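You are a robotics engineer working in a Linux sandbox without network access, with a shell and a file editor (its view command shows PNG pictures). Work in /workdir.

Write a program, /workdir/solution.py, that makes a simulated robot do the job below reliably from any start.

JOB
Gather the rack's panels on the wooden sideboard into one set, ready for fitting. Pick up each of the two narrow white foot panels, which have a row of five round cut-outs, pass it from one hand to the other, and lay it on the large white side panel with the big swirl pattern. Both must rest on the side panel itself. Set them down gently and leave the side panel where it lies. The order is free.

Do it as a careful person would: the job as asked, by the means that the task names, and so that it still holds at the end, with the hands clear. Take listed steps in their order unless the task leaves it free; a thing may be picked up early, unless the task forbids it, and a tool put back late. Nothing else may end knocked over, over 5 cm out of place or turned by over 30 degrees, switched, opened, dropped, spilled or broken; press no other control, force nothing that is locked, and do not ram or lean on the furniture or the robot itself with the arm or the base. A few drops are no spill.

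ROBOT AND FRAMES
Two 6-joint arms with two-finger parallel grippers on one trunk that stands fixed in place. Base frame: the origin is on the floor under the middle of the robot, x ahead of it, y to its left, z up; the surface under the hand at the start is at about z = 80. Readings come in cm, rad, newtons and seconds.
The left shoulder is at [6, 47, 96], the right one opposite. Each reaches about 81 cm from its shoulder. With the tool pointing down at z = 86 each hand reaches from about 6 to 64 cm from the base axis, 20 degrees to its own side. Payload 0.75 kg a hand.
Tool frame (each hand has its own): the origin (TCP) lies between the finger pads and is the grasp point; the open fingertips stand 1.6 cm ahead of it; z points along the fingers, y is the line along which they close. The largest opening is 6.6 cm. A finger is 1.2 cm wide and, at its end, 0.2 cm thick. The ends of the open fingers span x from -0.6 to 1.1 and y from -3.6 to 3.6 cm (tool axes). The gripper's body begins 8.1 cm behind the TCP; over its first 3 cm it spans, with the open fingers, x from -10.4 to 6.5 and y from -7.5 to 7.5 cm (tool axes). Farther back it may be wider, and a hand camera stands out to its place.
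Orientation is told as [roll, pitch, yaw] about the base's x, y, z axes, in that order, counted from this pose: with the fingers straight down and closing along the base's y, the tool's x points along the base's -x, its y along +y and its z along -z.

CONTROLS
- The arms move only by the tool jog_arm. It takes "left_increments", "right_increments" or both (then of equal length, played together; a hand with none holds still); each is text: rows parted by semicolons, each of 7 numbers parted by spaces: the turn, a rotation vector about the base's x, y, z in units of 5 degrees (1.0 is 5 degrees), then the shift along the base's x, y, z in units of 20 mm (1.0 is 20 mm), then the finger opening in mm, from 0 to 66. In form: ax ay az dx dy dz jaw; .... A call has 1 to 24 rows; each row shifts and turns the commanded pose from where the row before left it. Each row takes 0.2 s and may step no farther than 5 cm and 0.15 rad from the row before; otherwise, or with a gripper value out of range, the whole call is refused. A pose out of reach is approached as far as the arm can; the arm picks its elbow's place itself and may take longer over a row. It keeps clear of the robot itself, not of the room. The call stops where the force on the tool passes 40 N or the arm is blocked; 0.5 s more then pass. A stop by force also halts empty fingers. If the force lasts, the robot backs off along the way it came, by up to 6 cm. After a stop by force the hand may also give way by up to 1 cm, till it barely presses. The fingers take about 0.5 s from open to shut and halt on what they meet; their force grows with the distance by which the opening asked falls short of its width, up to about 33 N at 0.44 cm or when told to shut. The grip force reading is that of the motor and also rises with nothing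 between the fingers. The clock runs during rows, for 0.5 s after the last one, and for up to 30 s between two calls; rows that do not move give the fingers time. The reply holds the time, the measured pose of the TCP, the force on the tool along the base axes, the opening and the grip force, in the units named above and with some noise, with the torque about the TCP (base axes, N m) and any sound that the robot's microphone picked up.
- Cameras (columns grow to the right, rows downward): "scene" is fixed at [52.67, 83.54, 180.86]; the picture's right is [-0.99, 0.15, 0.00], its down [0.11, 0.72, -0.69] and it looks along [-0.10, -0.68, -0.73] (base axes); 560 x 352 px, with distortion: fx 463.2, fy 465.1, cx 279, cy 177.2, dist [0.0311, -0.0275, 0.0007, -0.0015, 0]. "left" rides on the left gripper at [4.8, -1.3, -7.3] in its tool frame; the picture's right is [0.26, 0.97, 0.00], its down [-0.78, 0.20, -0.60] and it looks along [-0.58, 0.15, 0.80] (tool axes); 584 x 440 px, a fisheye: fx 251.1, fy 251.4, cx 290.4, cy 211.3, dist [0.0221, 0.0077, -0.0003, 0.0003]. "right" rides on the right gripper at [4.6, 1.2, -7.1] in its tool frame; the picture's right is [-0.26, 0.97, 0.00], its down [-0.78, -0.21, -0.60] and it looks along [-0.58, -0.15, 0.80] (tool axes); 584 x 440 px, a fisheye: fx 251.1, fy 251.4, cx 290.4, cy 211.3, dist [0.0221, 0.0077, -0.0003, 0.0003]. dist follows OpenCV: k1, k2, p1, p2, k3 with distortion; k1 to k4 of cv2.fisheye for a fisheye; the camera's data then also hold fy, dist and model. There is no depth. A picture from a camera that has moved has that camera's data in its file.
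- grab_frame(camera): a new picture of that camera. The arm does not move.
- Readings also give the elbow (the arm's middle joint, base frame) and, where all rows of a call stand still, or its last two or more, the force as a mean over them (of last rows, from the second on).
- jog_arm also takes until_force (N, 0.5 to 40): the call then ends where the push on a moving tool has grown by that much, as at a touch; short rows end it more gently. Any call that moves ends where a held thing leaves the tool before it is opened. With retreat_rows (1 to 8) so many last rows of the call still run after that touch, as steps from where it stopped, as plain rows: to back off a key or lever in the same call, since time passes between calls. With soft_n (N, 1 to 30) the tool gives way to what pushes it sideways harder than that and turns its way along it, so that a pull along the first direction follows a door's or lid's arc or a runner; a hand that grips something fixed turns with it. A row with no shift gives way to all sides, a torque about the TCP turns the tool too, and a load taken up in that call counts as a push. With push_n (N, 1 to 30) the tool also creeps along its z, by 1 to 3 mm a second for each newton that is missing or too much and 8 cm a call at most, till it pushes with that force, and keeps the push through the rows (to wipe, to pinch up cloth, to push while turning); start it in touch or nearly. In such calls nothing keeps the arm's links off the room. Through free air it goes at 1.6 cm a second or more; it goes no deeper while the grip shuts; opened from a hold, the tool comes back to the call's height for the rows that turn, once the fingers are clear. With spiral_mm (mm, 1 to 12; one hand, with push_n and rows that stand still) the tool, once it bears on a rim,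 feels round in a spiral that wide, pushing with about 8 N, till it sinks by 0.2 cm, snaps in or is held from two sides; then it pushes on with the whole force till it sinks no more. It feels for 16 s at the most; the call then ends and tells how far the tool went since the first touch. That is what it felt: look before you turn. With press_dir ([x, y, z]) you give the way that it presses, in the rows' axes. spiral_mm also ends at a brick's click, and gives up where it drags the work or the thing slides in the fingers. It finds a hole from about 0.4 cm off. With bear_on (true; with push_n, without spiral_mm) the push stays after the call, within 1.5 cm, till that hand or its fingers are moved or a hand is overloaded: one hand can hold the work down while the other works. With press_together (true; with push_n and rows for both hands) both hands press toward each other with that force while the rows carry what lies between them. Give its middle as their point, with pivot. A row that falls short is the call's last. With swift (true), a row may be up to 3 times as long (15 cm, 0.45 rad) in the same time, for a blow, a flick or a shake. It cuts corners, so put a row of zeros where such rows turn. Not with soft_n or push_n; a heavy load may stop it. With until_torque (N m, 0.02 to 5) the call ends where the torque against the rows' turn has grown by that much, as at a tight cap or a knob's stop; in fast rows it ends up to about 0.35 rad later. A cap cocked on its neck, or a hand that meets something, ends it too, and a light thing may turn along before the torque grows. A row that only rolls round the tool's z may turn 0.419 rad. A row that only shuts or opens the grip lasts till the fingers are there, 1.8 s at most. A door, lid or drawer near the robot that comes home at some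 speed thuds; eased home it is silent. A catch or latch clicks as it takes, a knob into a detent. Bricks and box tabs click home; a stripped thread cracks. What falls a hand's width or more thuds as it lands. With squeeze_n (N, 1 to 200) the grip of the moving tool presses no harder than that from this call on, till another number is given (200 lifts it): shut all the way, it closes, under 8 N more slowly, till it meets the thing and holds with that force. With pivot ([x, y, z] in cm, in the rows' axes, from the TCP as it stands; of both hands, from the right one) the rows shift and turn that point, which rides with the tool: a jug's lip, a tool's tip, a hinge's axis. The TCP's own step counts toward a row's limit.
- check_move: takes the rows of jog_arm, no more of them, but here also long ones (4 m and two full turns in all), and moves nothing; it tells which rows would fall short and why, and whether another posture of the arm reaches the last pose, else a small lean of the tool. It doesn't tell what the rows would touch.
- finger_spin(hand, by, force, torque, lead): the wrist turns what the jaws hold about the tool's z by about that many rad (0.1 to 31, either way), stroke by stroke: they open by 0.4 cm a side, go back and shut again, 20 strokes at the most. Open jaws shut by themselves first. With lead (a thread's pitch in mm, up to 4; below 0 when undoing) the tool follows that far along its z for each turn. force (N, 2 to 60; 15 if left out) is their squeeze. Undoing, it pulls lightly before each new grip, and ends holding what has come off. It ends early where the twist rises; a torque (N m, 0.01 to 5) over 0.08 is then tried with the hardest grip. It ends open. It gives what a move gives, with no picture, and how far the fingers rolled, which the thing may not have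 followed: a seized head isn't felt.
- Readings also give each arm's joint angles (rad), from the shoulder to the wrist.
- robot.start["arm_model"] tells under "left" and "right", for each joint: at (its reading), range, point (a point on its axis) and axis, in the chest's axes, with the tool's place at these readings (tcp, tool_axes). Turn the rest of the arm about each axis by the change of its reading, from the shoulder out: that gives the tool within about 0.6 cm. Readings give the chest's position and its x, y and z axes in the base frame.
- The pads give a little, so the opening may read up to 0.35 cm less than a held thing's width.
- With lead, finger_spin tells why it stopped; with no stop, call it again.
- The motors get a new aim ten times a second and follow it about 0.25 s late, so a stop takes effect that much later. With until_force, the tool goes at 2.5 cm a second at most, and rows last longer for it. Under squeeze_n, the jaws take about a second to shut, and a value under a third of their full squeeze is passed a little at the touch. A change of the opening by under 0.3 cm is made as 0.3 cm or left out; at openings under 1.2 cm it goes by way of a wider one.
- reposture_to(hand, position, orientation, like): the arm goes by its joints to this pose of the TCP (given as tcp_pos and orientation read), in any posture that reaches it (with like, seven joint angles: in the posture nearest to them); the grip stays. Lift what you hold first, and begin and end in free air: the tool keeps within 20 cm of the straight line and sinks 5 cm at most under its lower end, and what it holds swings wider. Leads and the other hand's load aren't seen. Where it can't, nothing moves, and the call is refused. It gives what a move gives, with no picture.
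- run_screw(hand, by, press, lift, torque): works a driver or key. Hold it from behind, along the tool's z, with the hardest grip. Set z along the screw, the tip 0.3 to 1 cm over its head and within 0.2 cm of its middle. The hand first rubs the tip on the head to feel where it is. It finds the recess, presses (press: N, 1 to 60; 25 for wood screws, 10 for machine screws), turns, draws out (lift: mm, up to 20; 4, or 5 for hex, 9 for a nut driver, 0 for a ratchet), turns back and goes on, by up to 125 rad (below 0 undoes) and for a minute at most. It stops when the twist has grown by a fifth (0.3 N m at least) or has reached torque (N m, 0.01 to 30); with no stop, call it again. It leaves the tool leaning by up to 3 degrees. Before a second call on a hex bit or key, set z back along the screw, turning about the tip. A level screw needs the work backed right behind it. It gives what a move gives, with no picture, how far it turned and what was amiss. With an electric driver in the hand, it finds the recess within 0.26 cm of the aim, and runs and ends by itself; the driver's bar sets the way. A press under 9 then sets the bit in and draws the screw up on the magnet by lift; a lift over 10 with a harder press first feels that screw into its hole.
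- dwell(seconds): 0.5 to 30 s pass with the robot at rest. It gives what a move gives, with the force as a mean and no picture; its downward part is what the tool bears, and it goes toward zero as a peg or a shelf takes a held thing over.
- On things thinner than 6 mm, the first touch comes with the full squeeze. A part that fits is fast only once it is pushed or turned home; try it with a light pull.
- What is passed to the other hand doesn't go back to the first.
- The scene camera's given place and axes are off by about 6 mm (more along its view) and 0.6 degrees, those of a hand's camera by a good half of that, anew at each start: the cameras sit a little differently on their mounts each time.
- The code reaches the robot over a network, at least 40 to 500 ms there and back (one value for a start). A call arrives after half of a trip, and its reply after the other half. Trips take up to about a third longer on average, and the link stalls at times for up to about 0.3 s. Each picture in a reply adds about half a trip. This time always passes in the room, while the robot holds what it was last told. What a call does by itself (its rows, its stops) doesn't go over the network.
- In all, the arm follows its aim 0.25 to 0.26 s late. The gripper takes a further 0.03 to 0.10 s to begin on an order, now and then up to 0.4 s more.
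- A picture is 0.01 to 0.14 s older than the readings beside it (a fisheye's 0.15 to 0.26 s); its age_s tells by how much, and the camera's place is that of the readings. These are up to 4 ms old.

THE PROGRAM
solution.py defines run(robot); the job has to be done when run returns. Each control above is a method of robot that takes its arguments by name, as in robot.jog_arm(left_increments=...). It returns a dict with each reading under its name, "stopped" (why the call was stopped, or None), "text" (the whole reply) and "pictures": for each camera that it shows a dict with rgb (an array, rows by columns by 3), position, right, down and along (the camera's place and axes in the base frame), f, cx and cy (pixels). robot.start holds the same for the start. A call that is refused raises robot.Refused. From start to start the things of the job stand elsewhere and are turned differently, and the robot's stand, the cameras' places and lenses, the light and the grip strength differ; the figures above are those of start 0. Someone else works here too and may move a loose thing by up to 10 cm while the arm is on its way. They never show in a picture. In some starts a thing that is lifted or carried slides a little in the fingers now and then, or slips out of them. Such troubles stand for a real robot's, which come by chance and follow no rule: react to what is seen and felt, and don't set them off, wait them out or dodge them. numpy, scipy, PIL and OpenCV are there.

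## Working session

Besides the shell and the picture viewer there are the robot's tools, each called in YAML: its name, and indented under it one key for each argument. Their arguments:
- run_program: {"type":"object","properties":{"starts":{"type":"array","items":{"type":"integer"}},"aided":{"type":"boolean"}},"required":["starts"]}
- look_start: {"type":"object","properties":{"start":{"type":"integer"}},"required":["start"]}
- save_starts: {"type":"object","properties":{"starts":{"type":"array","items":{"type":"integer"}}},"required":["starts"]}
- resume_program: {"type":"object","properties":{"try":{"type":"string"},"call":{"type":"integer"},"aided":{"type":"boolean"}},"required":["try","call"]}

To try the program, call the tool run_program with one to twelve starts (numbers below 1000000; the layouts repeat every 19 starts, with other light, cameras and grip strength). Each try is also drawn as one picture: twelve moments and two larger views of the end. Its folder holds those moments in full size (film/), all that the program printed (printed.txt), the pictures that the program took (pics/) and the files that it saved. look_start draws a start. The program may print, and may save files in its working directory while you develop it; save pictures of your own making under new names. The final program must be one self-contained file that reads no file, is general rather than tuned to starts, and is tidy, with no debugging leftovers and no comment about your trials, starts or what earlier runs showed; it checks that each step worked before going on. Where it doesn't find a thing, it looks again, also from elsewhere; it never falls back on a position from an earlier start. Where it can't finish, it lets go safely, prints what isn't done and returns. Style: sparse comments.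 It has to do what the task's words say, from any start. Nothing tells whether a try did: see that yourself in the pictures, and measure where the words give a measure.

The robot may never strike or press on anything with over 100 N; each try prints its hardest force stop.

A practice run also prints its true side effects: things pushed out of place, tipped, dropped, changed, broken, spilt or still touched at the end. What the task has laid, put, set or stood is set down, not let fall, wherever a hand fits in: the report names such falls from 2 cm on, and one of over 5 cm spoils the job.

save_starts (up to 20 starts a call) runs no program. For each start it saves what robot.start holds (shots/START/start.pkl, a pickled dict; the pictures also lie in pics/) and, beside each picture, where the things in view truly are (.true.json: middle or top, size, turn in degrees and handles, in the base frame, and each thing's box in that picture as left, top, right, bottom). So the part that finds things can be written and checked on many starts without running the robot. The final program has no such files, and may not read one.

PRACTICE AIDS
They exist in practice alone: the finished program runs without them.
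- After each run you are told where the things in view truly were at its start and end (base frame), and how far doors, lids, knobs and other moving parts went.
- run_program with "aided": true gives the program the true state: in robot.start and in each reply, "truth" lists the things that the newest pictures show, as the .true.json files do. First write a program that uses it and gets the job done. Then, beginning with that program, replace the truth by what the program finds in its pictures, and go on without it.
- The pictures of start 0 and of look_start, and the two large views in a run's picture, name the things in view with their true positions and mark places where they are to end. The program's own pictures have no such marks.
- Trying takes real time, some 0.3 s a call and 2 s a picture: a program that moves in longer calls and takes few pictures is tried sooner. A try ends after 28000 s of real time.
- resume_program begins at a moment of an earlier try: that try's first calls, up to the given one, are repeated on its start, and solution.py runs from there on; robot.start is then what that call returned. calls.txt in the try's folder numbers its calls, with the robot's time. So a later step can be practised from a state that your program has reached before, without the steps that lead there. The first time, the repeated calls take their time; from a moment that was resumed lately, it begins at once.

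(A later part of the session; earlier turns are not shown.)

```bash
cd /workdir && ls && cat build.sh && wc -l src/*.py && cat src/a_geom.py
```

```text
__pycache__
brief.sh
build.sh
dev.py
exp.py
fitdev.py
grips.py
inject.py
keys.py
last.py
mont.py
mot.py
moved.py
pics
pl.py
runs
shots
solution.py
src
start0
summ.py
tmp
vis.py
xres.py
xrun.py
#!/bin/bash
cd /workdir
cat src/a_geom.py src/b_vision.py src/c_fingers.py src/d_arm.py src/e_job.py > vis.py
if [ "$1" = final ]; then cp vis.py solution.py; else cat vis.py src/z_debug.py > solution.py; fi
python3 -c "import solution"
  103 src/a_geom.py
  304 src/b_vision.py
   44 src/c_fingers.py
  140 src/d_arm.py
  266 src/e_job.py
   33 src/x_map.py
   64 src/y_inject.py
  103 src/z_debug.py
 1057 total
"""Pass both foot panels from hand to hand and lay them across the rims of the side panel.

Lengths are in cm. Poses are 4 x 4 matrices. A panel's frame lies in the middle of its floor,
z up; x runs along a foot panel, and from rim to rim on the side panel.
"""
import cv2
import numpy as np
from numpy.linalg import inv, norm
from scipy.ndimage import map_coordinates
from scipy.spatial.transform import Rotation

TABLE_Z = 80.0
FLOOR = 0.25                    # a panel's floor above what it lies on
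FOOT_RIM, FOOT_RIM_TOP = 3.65, 1.0
SIDE_RIM, SIDE_RIM_TOP = 11.55, 1.95
PITCH = 6.0                     # between a foot panel's cut-outs
TIP = 1.6                       # fingertips ahead of the TCP
DOWN = np.diag([-1.0, 1.0, -1.0])
PINCH = np.array([0.5, 0, TIP])  # lowest corner of the fingertips when the tool leans
WRIST, REACH = np.array([0, 0, -20.0]), 59.5     # in the tool frame; from the shoulder
JOINTS = [0, 1, 3, 4, 5, 6]
PLAY = np.array([3.3, 16, 8, 3.2, 5.5, 3.2]) / 1000     # rad by which friction holds each joint back
GRIP_AT, LEAN = 9.0, np.radians(20)
WIDE, NARROW, AJAR = 66, 26, 14  # finger openings, mm
CARRY_Z, HOVER_Z = 90.5, 88.5
PEG = 6.5                       # half of a foot panel's width over its pegs
SLOT, LAID_Z = 7.6, SIDE_RIM_TOP + FLOOR
WALL, LAMP_Y, LAMP_Z = 22.0, 58.0, 106.0    # behind and right of the side panel; wrist height under the lamp


def pose(position=(0, 0, 0), axes=np.eye(3)):
    T = np.eye(4)
    T[:3, :3], T[:3, 3] = axes, position
    return T


def turn(vector):
    return Rotation.from_rotvec(vector).as_matrix()


def turn_of(axes):
    return Rotation.from_matrix(axes).as_rotvec()


def flat(x, y, z, yaw=0.0):
    return pose((x, y, z), turn([0, 0, yaw]))


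def shifted(T, by):
    return pose(T[:3, 3] + by, T[:3, :3])


def apply(T, points):
    return np.asarray(points, float) @ T[:3, :3].T + T[:3, 3]


def yaw_of(T):
    return np.arctan2(T[1, 0], T[0, 0])


def tilt_of(T):
    return np.arccos(np.clip(T[2, 2], -1, 1))


def gap(A, B):
    return norm(A[:2, 3] - B[:2, 3])


def facing(T, direction):
    """The same panel pose, turned end for end if need be to point along the direction."""
    return T if T[:3, 0] @ direction >= 0 else T @ flat(0, 0, 0, np.pi)


def in_line(A, B, within):
    return abs(apply(inv(A), B[:3, 3])[1]) < within and abs(B[:3, 0] @ A[:3, 1]) < 0.15


def levelled(T, z):
    return flat(T[0, 3], T[1, 3], z, yaw_of(T))


def farthest(foot):
    """The largest x that a foot panel takes up, with its pegs."""
    return foot[0, 3] + 17 * abs(foot[0, 0]) + PEG * abs(foot[0, 1])


def twist(A, B):
    return np.r_[B[:3, 3] - A[:3, 3], turn_of(B[:3, :3] @ A[:3, :3].T)]


def twisted(T, by):
    return pose(T[:3, 3] + by[:3], turn(by[3:]) @ T[:3, :3])


def in_steps(poses, size):
    """A path through the poses in steps of at most size cm and size / 30 rad."""
    path = poses[:1]
    for a, b in zip(poses, poses[1:]):
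        whole = twist(a, b)
        count = int(max(norm(whole[:3]), 30 * norm(whole[3:])) / size) + 1
        path += [twisted(a, whole * (k + 1) / count) for k in range(count)]
    return path
```

```bash
cd /workdir && cat src/d_arm.py && cat src/e_job.py
```

```text
class Trouble(Exception):
    """A step did not work out."""


class Arm:
    """One arm. Its readings are some degrees off, so it works by what its own camera sees."""

    def __init__(self, robot, hand, arms):
        self.robot, self.hand, self.arms = robot, hand, arms
        self.side = 1 if hand == "left" else -1
        start = robot.start
        model = {key: np.array(start["arm_model"][hand][key])[JOINTS] for key in ("at", "axis", "point")}
        self.zero, self.axes, self.points = model["at"], model["axis"], model["point"] + start["chest position"]
        self.shoulder = self.points[1]
        self.read(start)
        self.aim, self.jaw = self.tool, WIDE
        self.sag = np.zeros(6)      # from the tool to its command, apart from friction
        self.way = np.zeros(6)      # -1 to 1: where each joint's command stands in its play
        self.mount = inv(self.tool) @ camera_pose(start["pictures"][hand])
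        self.error, self.trust = camera_error(start["pictures"][hand], self.tool, self.width)
        self.held = None            # pose of the held panel in the tool frame
        self.lamp_y = -np.inf

    def read(self, reply):
        axes = Rotation.from_euler("xyz", reply[self.hand + "_orientation"]).as_matrix() @ DOWN
        self.tool = pose(reply[self.hand + "_tcp_pos"], axes)
        self.joints = np.array(reply[self.hand + "_joint angles"])[JOINTS]
        self.width = reply[self.hand + "_width"]

    @property
    def holding(self):
        return self.held is not None and 0.08 < self.width < 0.6

    def look(self):
        picture = self.robot.grab_frame(camera=self.hand)["pictures"][self.hand]
        self.tool = camera_pose(picture) @ inv(self.mount)
        if self.trust < 0.85 and self.width > 6:
            self.error, self.trust = max((self.error, self.trust), camera_error(picture, self.tool, self.width),
                                         key=lambda found: found[1])
        return View(picture, self.tool[:3, :3] @ self.error)

    def jacobian(self):
        T, columns = np.eye(4), []
        for axis, point, angle in zip(self.axes, self.points, self.joints - self.zero):
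            about = T[:3, :3] @ axis
            columns.append(np.r_[np.cross(about, self.tool[:3, 3] - apply(T, point)), about])
            T = T @ pose(point, turn(angle * axis)) @ pose(-point)
        return np.array(columns).T

    def stretch(self, tool):
        return norm(apply(tool, WRIST) - self.shoulder)

    def allowed(self, tool):
        """The pose, kept under the lamp and drawn in to where the arm reaches."""
        wrist = apply(tool, WRIST)
        drop = min(0, LAMP_Z + max(0, wrist[1] - self.lamp_y) - wrist[2])
        out = wrist + [0, 0, drop] - self.shoulder
        share = min(1, np.sqrt(max(0, REACH ** 2 - out[2] ** 2)) / norm(out[:2]))
        return shifted(tool, [*(share - 1) * out[:2], drop])

    def play(self, path):
        rows = [np.r_[np.degrees(step[3:]) / 5, step[:3] / 2, self.jaw] for step in map(twist, path, path[1:])]
        text = ";".join(" ".join("%.5f" % n for n in row) for row in rows)
        try:
            reply = self.robot.jog_arm(**{self.hand + "_increments": text})
        except self.robot.Refused as refusal:
            raise Trouble("the %s arm refused to move: %s" % (self.hand, refusal)) from None
        for arm in self.arms:
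            arm.read(reply)
        self.aim = path[-1]
        if reply["stopped"] or "out of reach" in reply["text"]:
            self.aim, self.way = self.tool, np.zeros(6)
            raise Trouble("the %s arm stopped: %s" % (self.hand, reply["stopped"] or "out of reach"))

    def follow(self, poses, jaw=None, speed=3.5, rest=1, touching=False):
        """Lead the tool through the poses, by at most speed cm a row."""
        self.jaw = self.jaw if jaw is None else jaw
        path = in_steps([self.aim] + [twisted(T, self.sag) for T in poses], speed)
        path = in_steps([self.aim] + [self.allowed(T) for T in path[1:]], speed + 0.5)
        path += [path[-1]] * rest
        for first in range(0, len(path) - 1, 24):
            self.play(path[first:first + 25])
        jacobian = self.jacobian()
        for step in map(twist, path, path[1:]):
            self.way = np.clip(self.way + np.linalg.solve(jacobian, step) / PLAY, -1, 1)
        if not touching:
            self.sag = twist(self.tool, self.aim) - jacobian @ (PLAY * self.way)

    def nudge(self, target, **how):
        """A short, exact move: each joint is led past its goal by its play."""
        jacobian = self.jacobian()
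        way = np.clip(self.way + np.linalg.solve(jacobian, twist(self.tool, target)) / 0.0015, -1, 1)
        self.follow([twisted(target, jacobian @ (PLAY * way))], **how)

    def set_jaw(self, jaw):
        """Open or shut the fingers, once the hand has stopped pressing on what it touches."""
        way = self.way / 2
        self.follow([twisted(self.tool, self.jacobian() @ (PLAY * way))], touching=True)
        self.way = way
        self.follow([], jaw=jaw, rest=4, touching=True)

    def draw_back(self):
        self.nudge(self.tool @ pose((0, 0, -1.3)), speed=0.6)
        self.follow([self.tool @ pose((0, 0, -by)) for by in (1.2, 3, 8)], jaw=NARROW)

    def let_go(self):
        self.set_jaw(max(self.jaw, AJAR))
        self.held = None
        self.draw_back()

    def put_down(self):
        """Lower the held panel where it is until it meets something, and let go."""
        for _ in range(12):
            height = self.tool[2, 3]
            self.nudge(shifted(self.tool, [0, 0, -1.2]), speed=0.5, touching=True)
            if height - self.tool[2, 3] < 0.4:
                break
        self.let_go()

    def face(self, point, distance=27.0):
        """Go where the camera sees the point, as steeply as the arm's reach allows."""
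        heading = turn([0, 0, np.arctan2(*(point - self.shoulder)[1::-1])])
        for lean in np.radians(np.arange(15, 52, 3)):
            axes = heading @ turn([0, -lean, 0])
            camera = point + distance * axes @ turn([0, -0.26, 0])[:, 2]
            tool = pose(camera - axes @ DOWN @ self.mount[:3, 3], axes @ DOWN)
            if self.stretch(tool) < REACH - 3:
                break
        self.follow([tool], jaw=WIDE)

    def grip(self, panel, height):
        """The tool pose on the way to the panel's rim, with the fingertips this high above its floor."""
        place = (-GRIP_AT - height * np.tan(LEAN), self.side * FOOT_RIM, height)
        return panel @ pose(place, turn([0, -LEAN, 0]) @ DOWN) @ pose(-PINCH)

    def off_grip(self, panel):
        """Where the fingertips are from that way: along and across the rim, and above the floor."""
        x, y, height = apply(inv(panel) @ self.tool, PINCH)
        return np.array([x + GRIP_AT + height * np.tan(LEAN), y - self.side * FOOT_RIM, height])


# ---------------------------------------------------------------- the job

def rests_well(laid):
    """Whether a foot panel, given in the side panel's frame, lies flat across both rims."""
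    corners = apply(laid, [(x, y, 0) for x in (-SIDE_RIM, SIDE_RIM) for y in (-FOOT_RIM, FOOT_RIM)])
    return (abs(laid[0, 3]) < 2.2 and abs(laid[1, 0]) < 0.15 and np.all(abs(corners[:, 1]) < 14)
            and np.all(abs(corners[:, 2] - LAID_Z) < 2.5))


def pegs(laid):
    """Where a foot panel's four pegs end, along the side panel."""
    return apply(laid, [(x, y, 0) for x in (-16, 16) for y in (-PEG, PEG)])[:, 1]


class Job:
    def __init__(self, robot):
        self.robot = robot
        self.arms = []
        self.arms += [Arm(robot, hand, self.arms) for hand in ("left", "right")]
        self.side = flat(50, 0, TABLE_Z + FLOOR)
        self.wall_x = None
        self.passed = set()         # hands that have been passed their foot panel
        self.laid = {}              # by the hand that laid it: a foot panel in the side panel's frame
        self.loose = None           # last known pose of the foot panel in work
        self.aside = 0.0            # a repeated step is done and seen from another place

    # ------------------------------------------------------------ finding

    def find_side(self, scene):
        fit = scene.best(SIDE, self.side, (22, 45), heights=(0,))
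        for y in (14, 0, 28):
            for arm in self.arms:
                if fit is None:
                    arm.face(self.side[:3, 3] + [0, y * arm.side, 0])
                    fit = arm.look().best(SIDE, self.side, (22, 45))
                    self.park(arm)
        if fit is None:
            raise Trouble("the side panel is not to be seen")
        self.side = facing(levelled(fit.T, TABLE_Z + FLOOR), [1, 0, 0])
        self.wall_x = self.side[0, 3] + WALL
        self.arms[1].lamp_y = self.side[1, 3] - LAMP_Y

    def is_loose(self, foot):
        return not any(in_line(self.side @ laid, foot, 5) for laid in self.laid.values())

    def guess_foot(self, arm, scene):
        """Where the scene camera sees a foot panel on this arm's side, else the middle of that side."""
        area = flat(*self.side[:3, 3] + [0, 33 * arm.side, 0])
        fit = scene.best(FOOT, area, (20, 28), heights=(0,), accept=self.is_loose)
        return area if fit is None else fit.T

    def find_foot(self, arm):
        centre = np.r_[self.loose[:2, 3], TABLE_Z + FLOOR]
        for x, y in ((0, 0), (-6, -12), (-6, 12), (4, 0), (0, -24), (0, 24)):
            point = centre + [x, y * arm.side, 0]
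            arm.face(point)
            fit = arm.look().best(FOOT, flat(*point), (20, 24), heights=(-1.5, 1.5, 4), accept=self.is_loose)
            if fit is not None:
                return fit.T
        raise Trouble("the foot panel is not to be seen")

    def watch(self, arm, side, foot):
        """The poses of the side panel and of a foot panel above it, from one picture."""
        view = arm.look()
        foot = view.track(FOOT, foot, accept=self.is_loose)
        if foot is None:
            raise Trouble("the foot panel does not show above the side panel")
        view.hide(foot)
        for laid in self.laid.values():
            other = view.track(FOOT, side @ laid)
            view.hide(side @ laid if other is None else other)
        seen = view.track(SIDE, side)
        if seen is None:
            raise Trouble("the side panel does not show")
        if view.judge(SIDE, side).score < 0.9 * view.judge(SIDE, seen).score:
            side = seen
        if gap(side, self.side) > 5:
            self.side = levelled(side, TABLE_Z + FLOOR)
            raise Trouble("the side panel has been moved")
        return side, facing(foot, side[:3, 0])

    # ------------------------------------------------------------ taking

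    def take(self, arm, foot, giver=None):
        """Bring the fingers down astride the rim, looking again at each height, and pinch it."""
        heights, stage = (7.0, 3.8, 1.5, 0.0, -0.4, -0.8), 0
        for _ in range(16):
            if stage == 0:
                if arm.stretch(arm.grip(foot, 0)) > REACH:
                    raise Trouble("the foot panel is out of reach")
                arm.follow([arm.grip(foot, heights[0])], jaw=WIDE)
            seen = arm.look().track(FOOT, foot, stage > 0, self.is_loose)
            if seen is None or (giver and not giver.holding):
                raise Trouble("the foot panel is no longer there")
            moved = gap(seen, foot) > (4 if stage == 0 else 2)
            self.loose = foot = seen
            along, across, height = arm.off_grip(foot)
            if moved or (stage > 1 and abs(across) > 1.0):
                if stage > 0:
                    arm.draw_back()
                stage = 0
                continue
            if stage >= 3 and height < 0.42:
                arm.set_jaw(0)
                arm.held = inv(arm.tool) @ foot
                return self.check_grip(arm)
            if stage not in (1, 2) or (abs(along) < 1.0 and abs(across) < 0.6):
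                stage += 1
            if stage == len(heights):
                break
            arm.nudge(arm.grip(foot, heights[stage]), jaw=NARROW, speed=2.0 if stage < 2 else 0.7, touching=stage > 2)
        raise Trouble("the fingers did not get down to the rim")

    def check_grip(self, arm):
        """Make sure that the panel is in the fingers, and see how it sits there."""
        if not arm.holding:
            raise Trouble("the %s hand is empty" % arm.hand)
        seen = arm.look().track(FOOT, arm.tool @ arm.held, True, self.is_loose)
        if seen is not None and norm(arm.off_grip(seen)) < 4:
            arm.held = inv(arm.tool) @ seen
        self.loose = arm.tool @ arm.held

    def pick(self, arm):
        foot = self.find_foot(arm)
        outward = foot[:3, 3] - arm.shoulder
        self.take(arm, facing(foot, outward + [norm(outward), 0, 0]))

    def carry(self, arm, goal):
        """Lift the panel and swing it to the goal, with its ends short of the wall."""
        start, above = arm.tool @ arm.held, levelled(goal, CARRY_Z)
        start = shifted(start, [0, 0, max(0.0, CARRY_Z - start[2, 3])])
        halfway = flat(*(start[:3, 3] + above[:3, 3]) / 2, (yaw_of(start) + yaw_of(goal)) / 2)
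        limit = max(self.wall_x - 3, farthest(start), farthest(goal))
        path = [shifted(T, [min(0, limit - farthest(T)), 0, 0]) for T in in_steps([start, halfway, above], 2.5)]
        arm.follow([T @ inv(arm.held) for T in path + [goal]], speed=3.0)
        self.check_grip(arm)
        if norm(self.loose[:3, 3] - goal[:3, 3]) > 2 or tilt_of(self.loose) > 0.07:
            arm.nudge(goal @ inv(arm.held), speed=1.5)
            self.check_grip(arm)

    def park(self, arm):
        arm.face(self.side[:3, 3] + [0, 33 * arm.side, 0])

    def hand_over(self, giver, taker):
        self.carry(giver, flat(min(self.side[0, 3] - 4, 44), self.aside, CARRY_Z, -giver.side * np.pi / 2))
        self.take(taker, self.loose @ flat(0, 0, 0, np.pi), giver)
        self.passed.add(taker)
        giver.let_go()
        self.park(giver)
        self.check_grip(taker)

    # ------------------------------------------------------------ laying

    def free_place(self, arm):
        """This arm's half of the side panel, clear of the pegs of a foot panel in the other half."""
        y = max([SLOT] + [np.max(arm.side * pegs(laid)) + PEG + 1.6 for laid in self.laid.values()])
        return flat(0, arm.side * min(y, 9.6), LAID_Z)

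    def lay(self, arm, watcher):
        """Set the panel down across the rims while the free hand's camera watches."""
        place = self.free_place(arm)
        self.carry(arm, levelled(self.side @ place, HOVER_Z))
        watcher.face(apply(self.side, place[:3, 3] + [0, self.aside, 0]), 30.0)
        heights, stage, stalled = (4.0, 1.5, -0.5, -0.8, -1.1), 0, False
        side, foot = self.side, self.loose
        for _ in range(12):
            side, foot = self.watch(watcher, side, foot)
            if not arm.holding:
                raise Trouble("the %s hand is empty" % arm.hand)
            off = inv(side @ place) @ foot
            ends = apply(off, [[-SIDE_RIM, 0, 0], [SIDE_RIM, 0, 0]])
            if stage >= 2 and ends[:, 2].max() < (1.2 if stalled else 0.5):
                arm.let_go()
                self.laid[arm] = inv(side) @ foot
                return self.park(watcher)
            lined_up = off[2, 3] < heights[stage] + 1.5 and abs(ends[:, 1]).max() < 0.7 and abs(off[0, 3]) < 0.9
            if stage >= 2 or lined_up:
                stage += 1
            if stage == len(heights):
                break
            goal = arm.tool @ arm.held @ inv(off) @ flat(0, 0, heights[stage]) @ inv(arm.held)
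            arm.nudge(goal, speed=0.9 if stage < 2 else 0.35, touching=stage >= 2)
            stalled = arm.tool[2, 3] > goal[2, 3] + 0.4
            foot = side @ place @ flat(0, 0, max(0, heights[stage]))
        raise Trouble("the foot panel did not come down on the rims")

    def inspect(self, arm):
        """Look from above whether the panel that this arm laid rests on the side panel alone."""
        arm.face(apply(self.side, self.laid[arm][:3, 3] + [0, self.aside, 0]), 30.0)
        self.loose = self.side @ self.laid.pop(arm)
        side, foot = self.watch(arm, self.side, self.loose)
        laid = inv(side) @ foot
        apart = all(np.min(arm.side * pegs(laid)) > np.max(arm.side * pegs(other)) for other in self.laid.values())
        if not (apart and rests_well(laid)):
            raise Trouble("the foot panel does not rest well on the rims")
        self.laid[arm] = laid
        self.park(arm)

    # ------------------------------------------------------------ the whole

    def back_off(self, giver, taker):
        """After trouble: leave the panel in one hand at most, and take empty hands out of the way."""
        for arm in (giver, taker):
            if arm.held is not None:
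                self.loose = arm.tool @ arm.held
        if taker.holding:
            self.passed.add(taker)
        keeper = taker if taker in self.passed else giver
        for arm in self.arms:
            if not (arm is keeper and arm.holding):
                if arm.jaw < WIDE:
                    arm.let_go()
                self.park(arm)

    def transfer(self, giver, taker):
        """Do what is left of picking, passing, laying and checking one foot panel."""
        for attempt in range(8):
            self.aside = (0, 3, -3)[attempt % 3] * taker.side
            try:
                if attempt:
                    self.back_off(giver, taker)
                if taker not in self.passed:
                    if not giver.holding:
                        self.pick(giver)
                    self.hand_over(giver, taker)
                if taker not in self.laid:
                    if not taker.holding:
                        self.pick(taker)
                    self.lay(taker, giver)
                return self.inspect(taker)
            except Trouble as trouble:
                print("Trying again:", trouble)
        raise Trouble("too many tries")

    def do(self):
        scene = View(self.robot.start["pictures"]["scene"])
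        self.find_side(scene)
        left, right = self.arms
        self.park(right)
        for giver, taker in ((left, right), (right, left)):
            self.loose = self.guess_foot(giver, scene)
            self.transfer(giver, taker)
        self.transfer(left, right)

    def give_up(self):
        """Set down what is held and take both hands away."""
        for arm in sorted(self.arms, key=lambda arm: arm.holding):
            try:
                if arm.holding:
                    arm.put_down()
                elif arm.jaw < WIDE:
                    arm.let_go()
                self.park(arm)
            except Trouble as trouble:
                print("Could not clear a hand:", trouble)


def run(robot):
    job = Job(robot)
    try:
        job.do()
        print("Both foot panels lie on the side panel.")
    except Trouble as trouble:
        job.give_up()
        print("Not done (%s): %d of the 2 foot panels still to be laid." % (trouble, 2 - len(job.laid)))
```

```bash
cd /workdir && cat xrun.py && cat src/z_debug.py && cat tmp/depth.py && cat summ.py && ls runs | tail -5
```

```text
"""xrun.py 'code' : solution.py = program + an experiment from the start"""
import sys,subprocess
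subprocess.run('./build.sh',shell=True)
open('solution.py','a').write('''

def run(robot):
    spy = _Spy(robot)
    job = Job(spy); left, right = job.arms
    scene = View(robot.start["pictures"]["scene"])
    job.find_side(scene)
    def look(cam="right"):
        t = robot.grab_frame(camera=cam).get("truth", [])
        f = min((x for x in t if x["name"] == "white foot panel"), key=lambda x: x["centre"][1])
        _print("   ", [(x["centre"], x["top_z"]) for x in t if "liner" in x["name"]], f["centre"], f["yaw"], f["tilt"], f["foot_top_z"])
    %s
'''%sys.argv[1])


# ---- development hooks (not part of the final program)
import time as _time, pickle as _pickle
np.set_printoptions(suppress=True, precision=2, linewidth=220)
_state = {"n": 0, "truth": None, "t": 0, "jogs": []}
_print, _log = print, open("log.txt", "w")


def print(*a):
    _print(*a, file=_log, flush=True)
    if str(a[0]).startswith(("Trying", "Not done", "END", "Could", "Both")):
        _print("#%d" % _state["n"], *[str(x)[:170] for x in a])



def _fmt(T):
    e = np.degrees(Rotation.from_matrix(T[:3, :3]).as_euler("xyz"))
    return "[%.2f %.2f %.2f | r%.1f p%.1f y%.1f]" % (*T[:3, 3], *e)


class _Spy:
    def __init__(self, robot):
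        self._r, self.start, self.Refused = robot, robot.start, robot.Refused

    def __getattr__(self, name):
        f = getattr(self._r, name)

        def call(**kw):
            r = f(**kw)
            _state["n"] += 1
            _state["t"] = r.get("t", _state["t"])
            if name == "grab_frame":
                tr = [(t["name"][6:10], t["centre"], t["yaw"], t["tilt"]) for t in r.get("truth", []) if "panel" in t["name"] and "goal" not in t["name"]]
                cl = [(t["centre"], t.get("top_z")) for t in r.get("truth", []) if "liner" in t["name"]]
                if cl and cl != _state.get("cloth"):
                    print("      CLOTH", cl)
                    _state["cloth"] = cl
                if tr != _state["truth"] and tr:
                    print("      TRUTH", tr)
                _state["truth"] = tr
                print("  #%d pic %s" % (_state["n"], kw["camera"]))
            elif name == "jog_arm":
                _state["jogs"].append((kw, {k: v for k, v in r.items() if k != "pictures"}))
                for h in ("left", "right"):
                    if h + "_increments" in kw:
                        print("  #%d t%.1f %s rows%d -> %s F%s w%.2f g%.0f %s" % (_state["n"], r["t"], h[0], kw[h + "_increments"].count(";") + 1, r[h + "_tcp_pos"], r[h + "_ft_force"], r[h + "_width"], r[h + "_gripper_force"], r["stopped"] or ""))
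                extra = [l for l in r["text"].splitlines() if not l.startswith(("t:", "left_", "right_", "chest", "left joints", "right joints", "stop"))]
                if extra:
                    print("      TEXT", extra)
            return r
        return call


_find = View.find
def _find2(self, model, *a, **k):
    t0 = _time.process_time()
    fits = _find(self, model, *a, **k)
    print("      find %s %.1fs" % ("FOOT" if model is FOOT else "SIDE", _time.process_time() - t0), " ".join("%d/%.2f/0 %s" % (f.score, f.quality, _fmt(f.T)) for f in fits[:1]), [int(f.score) for f in fits[1:]])
    return fits
View.find = _find2

_off = Arm.off_grip
def _off2(self, panel):
    o = _off(self, panel)
    print("      off_grip", o, np.degrees(turn_of(panel[:3, :3].T @ self.tool[:3, :3] @ self.grip(panel, 0)[:3, :3].T @ panel[:3, :3])))
    return o
Arm.off_grip = _off2


def _wrap(name):
    f = getattr(Job, name)

    def g(self, *a, **k):
        print("==", name, " ".join(x.hand if isinstance(x, Arm) else _fmt(x) if isinstance(x, np.ndarray) and x.shape == (4, 4) else "" for x in a))
        r = f(self, *a, **k)
        if name == "watch" and r is not None:
            print("      REL", _fmt(inv(r[0]) @ r[1]))
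        return r
    setattr(Job, name, g)


for _n in ("find_foot", "take", "check_grip", "carry", "let_go", "hand_over", "watch", "lay", "park", "back_off", "inspect", "put_down"):
    if hasattr(Job, _n):
        _wrap(_n)
_run = run


def run(robot):
    try:
        _run(_Spy(robot))
    finally:
        _pickle.dump(({k: v for k, v in robot.start.items() if k != "pictures"}, _state["jogs"]), open("jogs.pkl", "wb"))
    print("END t", _state["t"], "calls", _state["n"])


_nudge = Arm.nudge
def _nudge2(self, target, **how):
    want = twist(self.tool, target); q = np.linalg.solve(self.jacobian(), want); q0 = self.joints; w0 = self.way
    _nudge(self, target, **how)
    e = twist(target, self.tool)
    print("      nudge", want[:3], "err", e[:3], np.degrees(e[3:]).round(1), "dq", (q * 1000).round().astype(int), "got", ((self.joints - q0) * 1000).round().astype(int), "way", w0.round(1), "sag", self.sag[:3])
Arm.nudge = _nudge2
import re,glob,sys,numpy as np
np.set_printoptions(suppress=True,precision=2,linewidth=200)
R={}
for f in sorted(sum((glob.glob('runs/%s*/log.txt'%r) for r in sys.argv[1:]),[])):
    L=open(f).read().splitlines(); seq=None
    for l in L:
        if l.startswith('== take'): seq=[]; key=(l.split()[2],'pass' if l.strip().endswith(('left','right')) else 'table'); z=None; err=None; tool=None
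        elif l.startswith('== check_grip') and seq is not None:
            if len(seq)>=4: R.setdefault(key,[]).append((len(seq),*seq[-2],*seq[-1]))
            seq=None
        elif seq is not None:
            m=re.search(r'find FOOT.*?\[(\S+) (\S+) (\S+) \|',l)
            if m: z=float(m[3])
            m=re.search(r'rows\d+ -> \[(.*?)\] F\[(.*?)\]',l)
            if m: F=float(m[2].split(',')[2])
            m=re.search(r'err \[([^\]]*)\]',l)
            if m: err=float(m[1].split()[2])
            m=re.search(r'off_grip \[([^\]]*)\]',l)
            if m: o=[float(x) for x in m[1].split()]; seq.append((o[2],z,err or 0,F))
for k,v in R.items():
    v=np.array(v); print(k,len(v),'looks',np.bincount(v[:,0].astype(int)))
    for name,x in (('h before',v[:,1]),('h final',v[:,5]),('dz panel',v[:,6]-v[:,2]),('err z',v[:,7]),('err z before',v[:,3]),('dF',v[:,8]-v[:,4])):
        print('   %-12s'%name,np.percentile(x,[0,10,50,90,100]))
import sys,re,glob,ast,numpy as np
np.set_printoptions(suppress=True,precision=1,linewidth=200)
for d in sorted(glob.glob('/workdir/runs/%s*'%sys.argv[1]),key=lambda x:int(x.split('start')[1])):
    L=open(d+'/log.txt').read().splitlines(); out=[]; phase=None; last=None; rel=None; F=None; grips=[]; lays=[]; qs=[]; jumps=[]; truth=None; widths=[]; n=0; hold=False
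    for i,l in enumerate(L):
        if l.startswith('=='):
            p=l.split()[1]
            if p=='inspect' and phase=='lay': lays.append('F%s %s>'%(F,rel))
            if p in('take','lay','inspect','find_foot','carry'): phase='lay' if (p=='carry' and phase=='lay') else p
            sub=p
        m=re.search(r'#(\d+) t\S+ \w rows\d+ -> .* F(\[.*\]) w(\S+) g(\d+)',l)
        if m:
            n=int(m[1]); f=np.array(ast.literal_eval(m[2])); hold=float(m[3])<0.6
            if hold: widths.append(float(m[3]))
        if 'nudge' in l and phase=='lay': F=int(f[2])
        m=re.search(r'off_grip (\[[^\]]*\])',l)
        if m and sub=='check_grip': o=np.array(m[1][1:-1].split(),float); grips.append(o)
        m=re.search(r'REL \[(\S+) (\S+) (\S+) \| r(\S+) p(\S+) y(\S+)\]',l)
        if m:
            rel='(%.1f %.1f z%.1f y%.0f)'%tuple(float(m[k]) for k in (1,2,3,6))
            if phase=='inspect' and lays and lays[-1].endswith('>'): lays[-1]+=rel
        if 'TRUTH' in l:
            t=ast.literal_eval(l.split('TRUTH')[1].strip())
            if truth and len(t)==len(truth) and phase in('find_foot','take') and not hold:
                for a,b in zip(t,truth):
                    if np.linalg.norm(np.array(a[1])-b[1])>1.5 and a[1][2]<85 and b[1][2]<85: jumps.append((n,b,a))
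            truth=t
    g=np.array(grips)
    print(d.split('/')[-1],'grip min',g.min(0),'max',g.max(0),'w',min(widths),max(widths),' '.join(lays),jumps or '')
038_start79
039_start79
040_start79
041_start155
042_start231
```

```bash
cd /workdir && cat src/b_vision.py src/c_fingers.py
```

```text
# ---------------------------------------------------------------- panel models

def wheel(x, y, wide=1.0, tall=1.0):
    """Depth inside the holes of one round cut-out; negative on the plastic."""
    r = np.hypot(x / wide, y / tall)
    rings = np.minimum(2.535 - r, np.maximum(r - 1.52, 1.04 - r))
    return np.minimum(rings, np.minimum(abs(x), abs(y)) - 0.22)


def swirl(x, y):
    r = np.hypot(x, y)
    phase = (np.arctan2(y, x) + 0.0835 * r + np.pi / 16 - 0.01) % (np.pi / 8) - np.pi / 16
    arms = abs(phase) * r / np.hypot(1, 0.0835 * r) - 0.35
    return np.minimum(np.minimum(9.0 - r, np.maximum(r - 6.5, 5.63 - r)), arms)


def foot_holes(x, y):
    return wheel(x - PITCH * np.clip(np.round(x / PITCH), -2, 2), y)


def side_holes(x, y):
    return np.maximum.reduce([swirl(x, y), wheel(abs(x) - 7.25, y - 10.6),
                              wheel(abs(x) - 7.25, y + 10.65, 1.25, 0.8)])


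def outline(holes, spacing):
    """Points on the holes' edges, with normals that point into the holes."""
    axis = np.arange(-15, 15, 0.025)
    contours, _ = cv2.findContours((holes(*np.meshgrid(axis, axis)) > 0).astype(np.uint8),
                                   cv2.RETR_LIST, cv2.CHAIN_APPROX_NONE)
    x, y = axis[np.vstack(contours)[::int(spacing / 0.028), 0]].T
    e = 0.08
    slope = np.c_[holes(x + e, y) - holes(x - e, y), holes(x, y + e) - holes(x, y - e), 0 * x] / (2 * e)
    size = norm(slope, axis=1)
    smooth = size > 0.78
    normals = slope[smooth] / size[smooth, None]
    points = np.c_[x, y, 0 * x][smooth] - normals * holes(x, y)[smooth, None]
    return points, normals


class Model:
    """A panel as edge points, and as round marks (kind, x, y) by which it is first found.

    Its pattern repeats under the aliases; the marks leave its turn open by the turns.
    """

    def __init__(self, holes, spacing, marks, across, rim, top, half_turn, aliases, turns):
        points, normals = outline(holes, spacing)
        out, along = np.eye(3)[across], np.eye(3)[1 - across]
        run = np.outer(np.arange(-13, 13.1, 2 * spacing), along) + [0, 0, top]
        for middle in (-rim, rim):
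            for side in (-1, 1):
                points = np.vstack([points, run + out * (middle + 0.15 * side)])
                normals = np.vstack([normals, np.tile(side * out, (len(run), 1))])
        self.points, self.normals = points, normals
        self.tangents = np.cross([0, 0, 1.0], normals)
        self.marks, self.half_turn, self.aliases, self.turns = marks, half_turn, aliases, turns
        self.repeat = 20 if half_turn else 2


MARKS = {"wheel": outline(wheel, 0.1), "swirl": outline(swirl, 0.2)}
FOOT = Model(foot_holes, 0.25, [("wheel", PITCH * k, 0.0) for k in range(-2, 3)],
             1, FOOT_RIM, FOOT_RIM_TOP, True, [flat(PITCH * k, 0, 0) for k in (-3, -2, -1, 1, 2, 3)], [0.0])
SIDE = Model(side_holes, 0.4, [("swirl", 0.0, 0.0), ("wheel", -7.25, 10.6), ("wheel", 7.25, 10.6)],
             0, SIDE_RIM, SIDE_RIM_TOP, False, [flat(0, 0, 0, k * np.pi / 8) for k in range(1, 16)],
             np.linspace(-0.18, 0.18, 9))


def mark_kernel(kind, step):
    """A mark's edge directions, as doubled angles, averaged over all its turns."""
    points, normals = MARKS[kind]
    radius = norm(points, axis=1)
    slant = np.exp(2j * (np.arctan2(normals[:, 1], normals[:, 0]) - np.arctan2(points[:, 1], points[:, 0])))
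    radii = np.arange(0.5, radius.max() + 0.5, 0.05)
    profile = np.exp(-0.5 * ((radii[:, None] - radius) / 0.13) ** 2) @ slant / radii
    half = int(radii[-1] / step)
    x, y = np.meshgrid(*[np.arange(-half, half + 1) * step] * 2)
    kernel = np.interp(np.hypot(x, y), radii, profile, left=0, right=0) * np.exp(2j * np.arctan2(y, x))
    return kernel / abs(kernel).sum()


# ---------------------------------------------------------------- pictures

def camera_pose(picture):
    return pose(picture["position"], np.array([picture["right"], picture["down"], picture["along"]]).T)


def sample(image, uv):
    return map_coordinates(image, [uv[..., 1], uv[..., 0]], order=1, mode="constant")


class Fit:
    """A panel's pose in a picture: score sums the edges' support, quality is its mean."""

    def __init__(self, T, support):
        self.T = T
        self.score = float(np.sum(support - 0.2))
        self.quality = float(np.mean(support)) if len(support) else 0.0


class View:
    def __init__(self, picture, offset=(0, 0, 0)):
        self.picture = picture
        self.camera = shifted(camera_pose(picture), offset)
        self.fisheye = picture["model"] == "fisheye"
        self.sharp = 16 if self.fisheye else 1      # pixels per cm from which an edge counts in full
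        rgb = cv2.GaussianBlur(np.asarray(picture["rgb"], np.float32), (0, 0), 0.8 if self.fisheye else 0.5)
        cast = rgb[rgb.min(2) >= np.percentile(rgb.min(2), 92)].mean(0)
        rgb *= cast.mean() / cast
        self.bright, white = rgb.max(2), rgb.min(2)
        level = np.percentile(white, 92)
        robot = (self.bright < 0.42 * level) & (self.bright - white < 0.25 * self.bright + 3)
        robot = cv2.morphologyEx(robot.astype(np.uint8), cv2.MORPH_OPEN, np.ones((5, 5)))
        self.clear = (cv2.dilate(robot, np.ones((7, 7))) == 0).astype(np.float32)
        self.gy, self.gx = np.gradient(white)
        self.noise = max(0.008 * level, 2.0 * np.median(np.hypot(self.gx, self.gy)[self.clear > 0]))

    def project(self, points):
        p, k = self.picture, self.picture["dist"]
        x, y, z = np.moveaxis((points - self.camera[:3, 3]) @ self.camera[:3, :3], -1, 0)
        r = np.hypot(x, y) + 1e-9
        angle = np.arctan2(r, z)
        if self.fisheye:
            a2 = np.minimum(angle, 1.5) ** 2
            scale = angle * (1 + a2 * (k[0] + a2 * (k[1] + a2 * (k[2] + a2 * k[3])))) / r
            u, v = x * scale, y * scale
        else:
            t = np.tan(np.minimum(angle, 0.95))
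            x, y, t2 = x * t / r, y * t / r, t * t
            scale = 1 + t2 * (k[0] + t2 * (k[1] + t2 * k[4]))
            u = x * scale + 2 * k[2] * x * y + k[3] * (t2 + 2 * x * x)
            v = y * scale + 2 * k[3] * x * y + k[2] * (t2 + 2 * y * y)
        return np.stack([p["f"] * u + p["cx"], p["fy"] * v + p["cy"]], -1)

    def hide(self, foot):
        """Leave out what a foot panel covers."""
        run = np.linspace(-17, 17, 18)
        for near, far in zip(run, run[1:]):
            block = [(x, y, z) for x in (near, far) for y in (-3.9, 3.9) for z in (0, FOOT_RIM_TOP)]
            cv2.fillConvexPoly(self.clear, cv2.convexHull(self.project(apply(foot, block)).astype(np.int32)), 0)

    def edges(self, model, T):
        """The model's edge points that show: index, pixel, normal in the picture, pixels per cm."""
        uv = self.project(apply(T, model.points))
        along = self.project(apply(T, model.points + 0.05 * model.tangents)) - uv
        out = (self.project(apply(T, model.points + 0.05 * model.normals)) - uv) / 0.05
        normal = along[:, ::-1] * [1, -1] / (norm(along, axis=1, keepdims=True) + 1e-9)
        zoom = np.sum(normal * out, 1)
        shown = np.flatnonzero((sample(self.clear, uv) > 0.9) & (abs(zoom) > 1.2))
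        return shown, uv[shown], (normal * np.sign(zoom)[:, None])[shown], abs(zoom[shown])

    def slopes(self, uv, normal):
        gx, gy = sample(self.gx, uv), sample(self.gy, uv)
        return gx * normal[..., 0] + gy * normal[..., 1], gy * normal[..., 0] - gx * normal[..., 1]

    def judge(self, model, T):
        _, uv, normal, _ = self.edges(model, T)
        across, along = self.slopes(uv, normal)
        support = (across ** 2 - along ** 2) / (across ** 2 + along ** 2 + self.noise ** 2)
        return Fit(T, np.where((across > 0) & (support > 0), 0.6 * support, support))

    def solve(self, T, guess, points, residual, weight, slack):
        """One Gauss-Newton step, held to the guess by the slack in height and tilt."""
        pivot = pose(points.mean(0))

        def moved(x):
            return T @ pivot @ pose(x[3:], turn(x[:3])) @ inv(pivot)

        def errors(x):
            M = moved(x)
            off = inv(guess @ pivot) @ M @ pivot
            held = np.r_[turn_of(off[:3, :3]) / [slack[1], slack[1], 0.3], off[:3, 3] / [5, 5, slack[0]]]
            return np.r_[weight * residual(self.project(apply(M, points))), held]

        now = errors(np.zeros(6))
        jacobian = np.stack([(errors(1e-4 * e) - now) / 1e-4 for e in np.eye(6)], 1)
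        return moved(-np.linalg.lstsq(jacobian, now, rcond=None)[0])

    def refine(self, model, T, guess, slack):
        for reach in (0.45, 0.35, 0.28, 0.22, 0.16, 0.12, 0.1):
            shown, uv, normal, zoom = self.edges(model, T)
            if len(shown) < 40:
                break
            spread = np.maximum(reach * zoom, 1.0)
            offsets = np.linspace(-1.5, 1.5, 19) * spread[:, None]
            across, along = self.slopes(uv[:, None] + offsets[..., None] * normal[:, None], normal[:, None])
            size = np.maximum(abs(across) - 0.7 * abs(along), 0)
            left, middle, right = size[:, :-2], size[:, 1:-1], size[:, 2:]
            merit = middle / (middle + 2 * self.noise) * ((middle >= left) & (middle > right))
            merit *= np.where(across[:, 1:-1] < 0, 1, 0.55) * np.exp(-0.5 * np.linspace(-4 / 3, 4 / 3, 17) ** 2)
            best = np.arange(len(shown)), merit.argmax(1)
            bend = np.maximum(2 * middle[best] - left[best] - right[best], 1e-6)
            found = offsets[:, 1:-1][best] + np.clip(0.5 * (right[best] - left[best]) / bend, -1, 1) * spread / 6
            target = uv + found[:, None] * normal
            weight = 0.3 * merit[best] * np.minimum(zoom / self.sharp, 1) / np.hypot(1, 2 * found / spread)
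            T = self.solve(T, guess, model.points[shown], lambda q: np.sum((q - target) * normal, 1), weight, slack)
        return self.judge(model, T)

    def mark_maps(self, kinds, plane, half, step):
        """How well each kind of mark fits at each cell of a grid on the plane."""
        x, y = np.meshgrid(*[np.arange(-h, h, step) for h in half])
        uv = self.project(apply(plane, np.stack([x, y, 0 * x], -1))).astype(np.float32)
        gx, gy = (cv2.remap(g * self.clear, uv, None, cv2.INTER_LINEAR) for g in (self.gx, self.gy))
        dy, dx = np.gradient(uv, axis=(0, 1))
        slope = gx * dx[..., 0] + gy * dx[..., 1] + 1j * (gx * dy[..., 0] + gy * dy[..., 1])
        power = gx ** 2 + gy ** 2
        field = slope ** 2 / (abs(slope) ** 2 + 1e-9) * power / (power + self.noise ** 2)
        maps = {}
        for kind in kinds:
            kernel = mark_kernel(kind, step)
            maps[kind] = sum(cv2.filter2D(np.float32(part(field)), -1, np.float32(part(kernel)),
                                          borderType=cv2.BORDER_CONSTANT) for part in (np.real, np.imag))
        return maps

    def layouts(self, model, plane, room, swing, most):
        """The likeliest placings of the model's marks about the plane's origin, as (worth, pose, pixels)."""
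        distance = norm(plane[:3, 3] - self.camera[:3, 3])
        step = float(np.clip(distance / self.picture["f"], 0.08, 0.18))
        spots = np.array([m[1:] for m in model.marks])
        half = np.add(room, [15.5, 3.5 + 12 * np.sin(min(swing, 1.6))] if model is FOOT else 16.5)
        maps = self.mark_maps({m[0] for m in model.marks}, plane, half, step)
        near = 2 * int(0.55 / step) + 1
        spread = {kind: cv2.dilate(m, np.ones((near, near))) for kind, m in maps.items()}
        swing = min(swing, np.pi / 2 if model.half_turn else np.pi)
        yaws, scales = (a.ravel() for a in np.meshgrid(np.arange(-swing, swing, 0.035), [0.92, 0.96, 1, 1.04, 1.08]))
        arms = (spots @ [1, 1j]) * (scales * np.exp(1j * yaws))[:, None]
        rows = []
        for k, (kind, _, _) in enumerate(model.marks):
            peaks = np.argwhere((maps[kind] == spread[kind]) & (maps[kind] > 0.1))
            for i, j in peaks[np.argsort(-maps[kind][tuple(peaks.T)])[:25]]:
                centres = (j * step - half[0]) + 1j * (i * step - half[1]) - arms[:, k]
                at = centres[:, None] + arms
                cells = np.stack([at.real + half[0], at.imag + half[1]], -1) / step
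                worth = sum((sample(spread[m[0]], cells[:, n]) + 0.3 * sample(maps[m[0]], cells[:, n]))
                            * (3 if m[0] == "swirl" else 1) for n, m in enumerate(model.marks))
                worth[(abs(centres.real) > room[0]) | (abs(centres.imag) > room[1])] = 0
                best = worth.argmax()
                rows.append((worth[best], centres[best], yaws[best], cells[best]))
        kept = []
        for worth, centre, yaw, cells in sorted(rows, key=lambda row: -row[0]):
            if worth < 0.15 or len(kept) == most:
                break
            apart = [((centre - c) * np.exp(-1j * a), np.sin(yaw - a)) for _, c, a, _ in kept]
            if any(abs(d.real) < model.repeat and abs(d.imag) < 2 and abs(a) < 0.15 for d, a in apart):
                continue
            seen = []
            for (kind, x, y), cell in zip(model.marks, cells):
                j, i = np.maximum(np.round(cell).astype(int) - near // 2, 0)
                patch = maps[kind][i:i + near, j:j + near]
                if patch.size and patch.max() > 0.12:
                    top = np.unravel_index(patch.argmax(), patch.shape)
                    spot = [(j + top[1]) * step - half[0], (i + top[0]) * step - half[1], 0]
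                    seen.append([x, y, 0, *self.project(apply(plane, spot)), patch.max()])
            if seen:
                kept.append((worth, centre, yaw, np.array(seen)))
        return [(worth, plane @ flat(c.real, c.imag, 0, yaw), seen) for worth, c, yaw, seen in kept]

    def best_of(self, model, poses):
        return max((self.judge(model, T) for T in poses), key=lambda fit: fit.score, default=None)

    def best_alias(self, model, fit, plane, room, slack):
        poses = [fit.T @ alias for alias in model.aliases]
        other = self.best_of(model, [T for T in poses if np.all(abs(apply(inv(plane), T[:3, 3])[:2]) < room)])
        if other is None or other.score < 0.6 * fit.score:
            return fit
        return max(fit, self.refine(model, other.T, other.T, slack), key=lambda fit: fit.score)

    def find(self, model, plane, room, swing=np.pi, heights=(0.0,), most=4):
        """Fits of the model, best first, whose middle is within room of the plane's origin."""
        slack = (1.5, 0.07) if self.fisheye else (0.4, 0.006)
        layouts = [row for h in heights for row in self.layouts(model, plane @ flat(0, 0, h), room, swing, most)]
        fits = [self.refine(model, plane, plane, slack)]
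        for _, guess, seen in sorted(layouts, key=lambda row: -row[0])[:most + len(heights)]:
            T = guess
            for _ in range(2):
                T = self.solve(T, guess, seen[:, :3], lambda q: (q - seen[:, 3:5]).ravel(),
                               np.repeat(2 * seen[:, 5], 2), slack)
            T = self.best_of(model, [T @ flat(0, 0, 0, by) for by in model.turns]).T
            fits.append(self.refine(model, T, guess, slack))
        fits = [self.best_alias(model, fit, plane, room, slack) for fit in fits]
        return sorted(fits, key=lambda fit: -fit.score)

    def best(self, model, plane, room, swing=np.pi, heights=(-1.5, 1.5), accept=lambda T: True, faint=False):
        """The best sound fit, or None."""
        score, quality = (20, 0.27) if faint else (50, 0.4 if self.fisheye else 0.3)
        for fit in self.find(model, plane, room, swing, heights):
            if fit.score > score and fit.quality > quality and accept(fit.T):
                return fit
        return None

    def track(self, model, expected, close=False, accept=lambda T: True):
        """The pose of a panel that should be as expected but may have been moved, or None.

        From close by one cut-out looks like the next, so there the nearest fit stands against those in line with it.
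        """
        swing, heights = (0.02, (-1.4, -0.7, 0, 0.7, 1.4)) if close else (0.15, (-2, 0, 2))
        fit = self.best(model, expected, (2.9, 2.9), swing, heights, accept, faint=close)
        if fit is None or not close or fit.quality < 0.5:
            other = self.best(model, expected, (14, 14), np.pi, (-1.5, 0, 1.5), accept)
            if fit is None:
                fit = other
            elif other is not None and other.score > 1.1 * fit.score and not (close and in_line(fit.T, other.T, 1)):
                fit = other
        return None if fit is None else facing(fit.T, expected[:3, 0])

def finger_outline(width):
    """Points on the edges of both fingers, their directions, and a point inside each (tool frame)."""
    near, far = np.array([0.5, 0, TIP]), np.array([-0.5, 0, TIP])
    lines = [(near + [0, 0.18, 0], np.array([0.362, 0.97, -2.0]), np.linspace(0.1, 1, 14)),
             (far, np.array([-0.962, 0.27, -2.5]), np.linspace(0.1, 1, 14)),
             (near, far - near, np.linspace(0.15, 0.85, 10))]
    points = np.vstack([start + np.outer(shares, run) for start, run, shares in lines])
    runs = np.vstack([np.tile(run / norm(run), (len(shares), 1)) for _, run, shares in lines])
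    inside = np.tile([0.2, 0.3, 0.2], (len(points), 1))
    half, mirror = np.array([0, width / 2, 0]), np.array([1, -1, 1])
    return [np.vstack([a, a * mirror]) for a in (points + half, runs, inside + half)]


def camera_error(picture, tool, width):
    """How far the camera truly lies from its given place (tool axes), judged by the fingers, and the share of them seen."""
    view = View(picture)
    points, runs, inside = finger_outline(width)

    def pixels(error, of=points):
        return view.project(apply(tool, of - np.asarray(error)[..., None, :]))

    along = pixels(np.zeros(3), points + 0.05 * runs) - pixels(np.zeros(3))
    normal = along[:, ::-1] * [1, -1] / norm(along, axis=1, keepdims=True)
    normal *= np.sign(np.sum(normal * (pixels(np.zeros(3)) - pixels(np.zeros(3), inside)), 1))[:, None]

    def rise(image, uv, normal):
        return sample(image, uv + normal) - sample(image, uv - normal)

    steps = np.arange(-1.3, 1.31, 0.1)
    grid = np.stack(np.meshgrid(steps, steps, 1.6 * steps[::2]), -1).reshape(-1, 3) @ (inv(tool) @ view.camera)[:3, :3].T
    shade = np.log(cv2.GaussianBlur(view.bright, (0, 0), 1.2) + 10)
    error = grid[np.tanh(4 * rise(shade, pixels(grid), 1.5 * normal)).mean(1).argmax()]
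    for reach in (4.0, 3.0, 2.0):
        offsets = np.arange(-reach, reach + 0.01, 0.1)
        uv = pixels(error)
        rises = rise(view.bright, uv[:, None] + offsets[:, None] * normal[:, None], normal[:, None])
        found = offsets[rises.argmax(1)]
        seen = (rises.max(1) > 3 * view.noise) & (abs(found) < reach - 0.05)
        weight = seen / np.hypot(1, 3 * found / reach)
        jacobian = np.stack([np.sum((pixels(error + 0.01 * e) - uv) * normal, 1) / 0.01 for e in np.eye(3)], 1)
        error = error + np.linalg.lstsq(jacobian * weight[:, None], found * weight, rcond=None)[0]
    return error, np.mean(seen & (abs(found) < 1))
```

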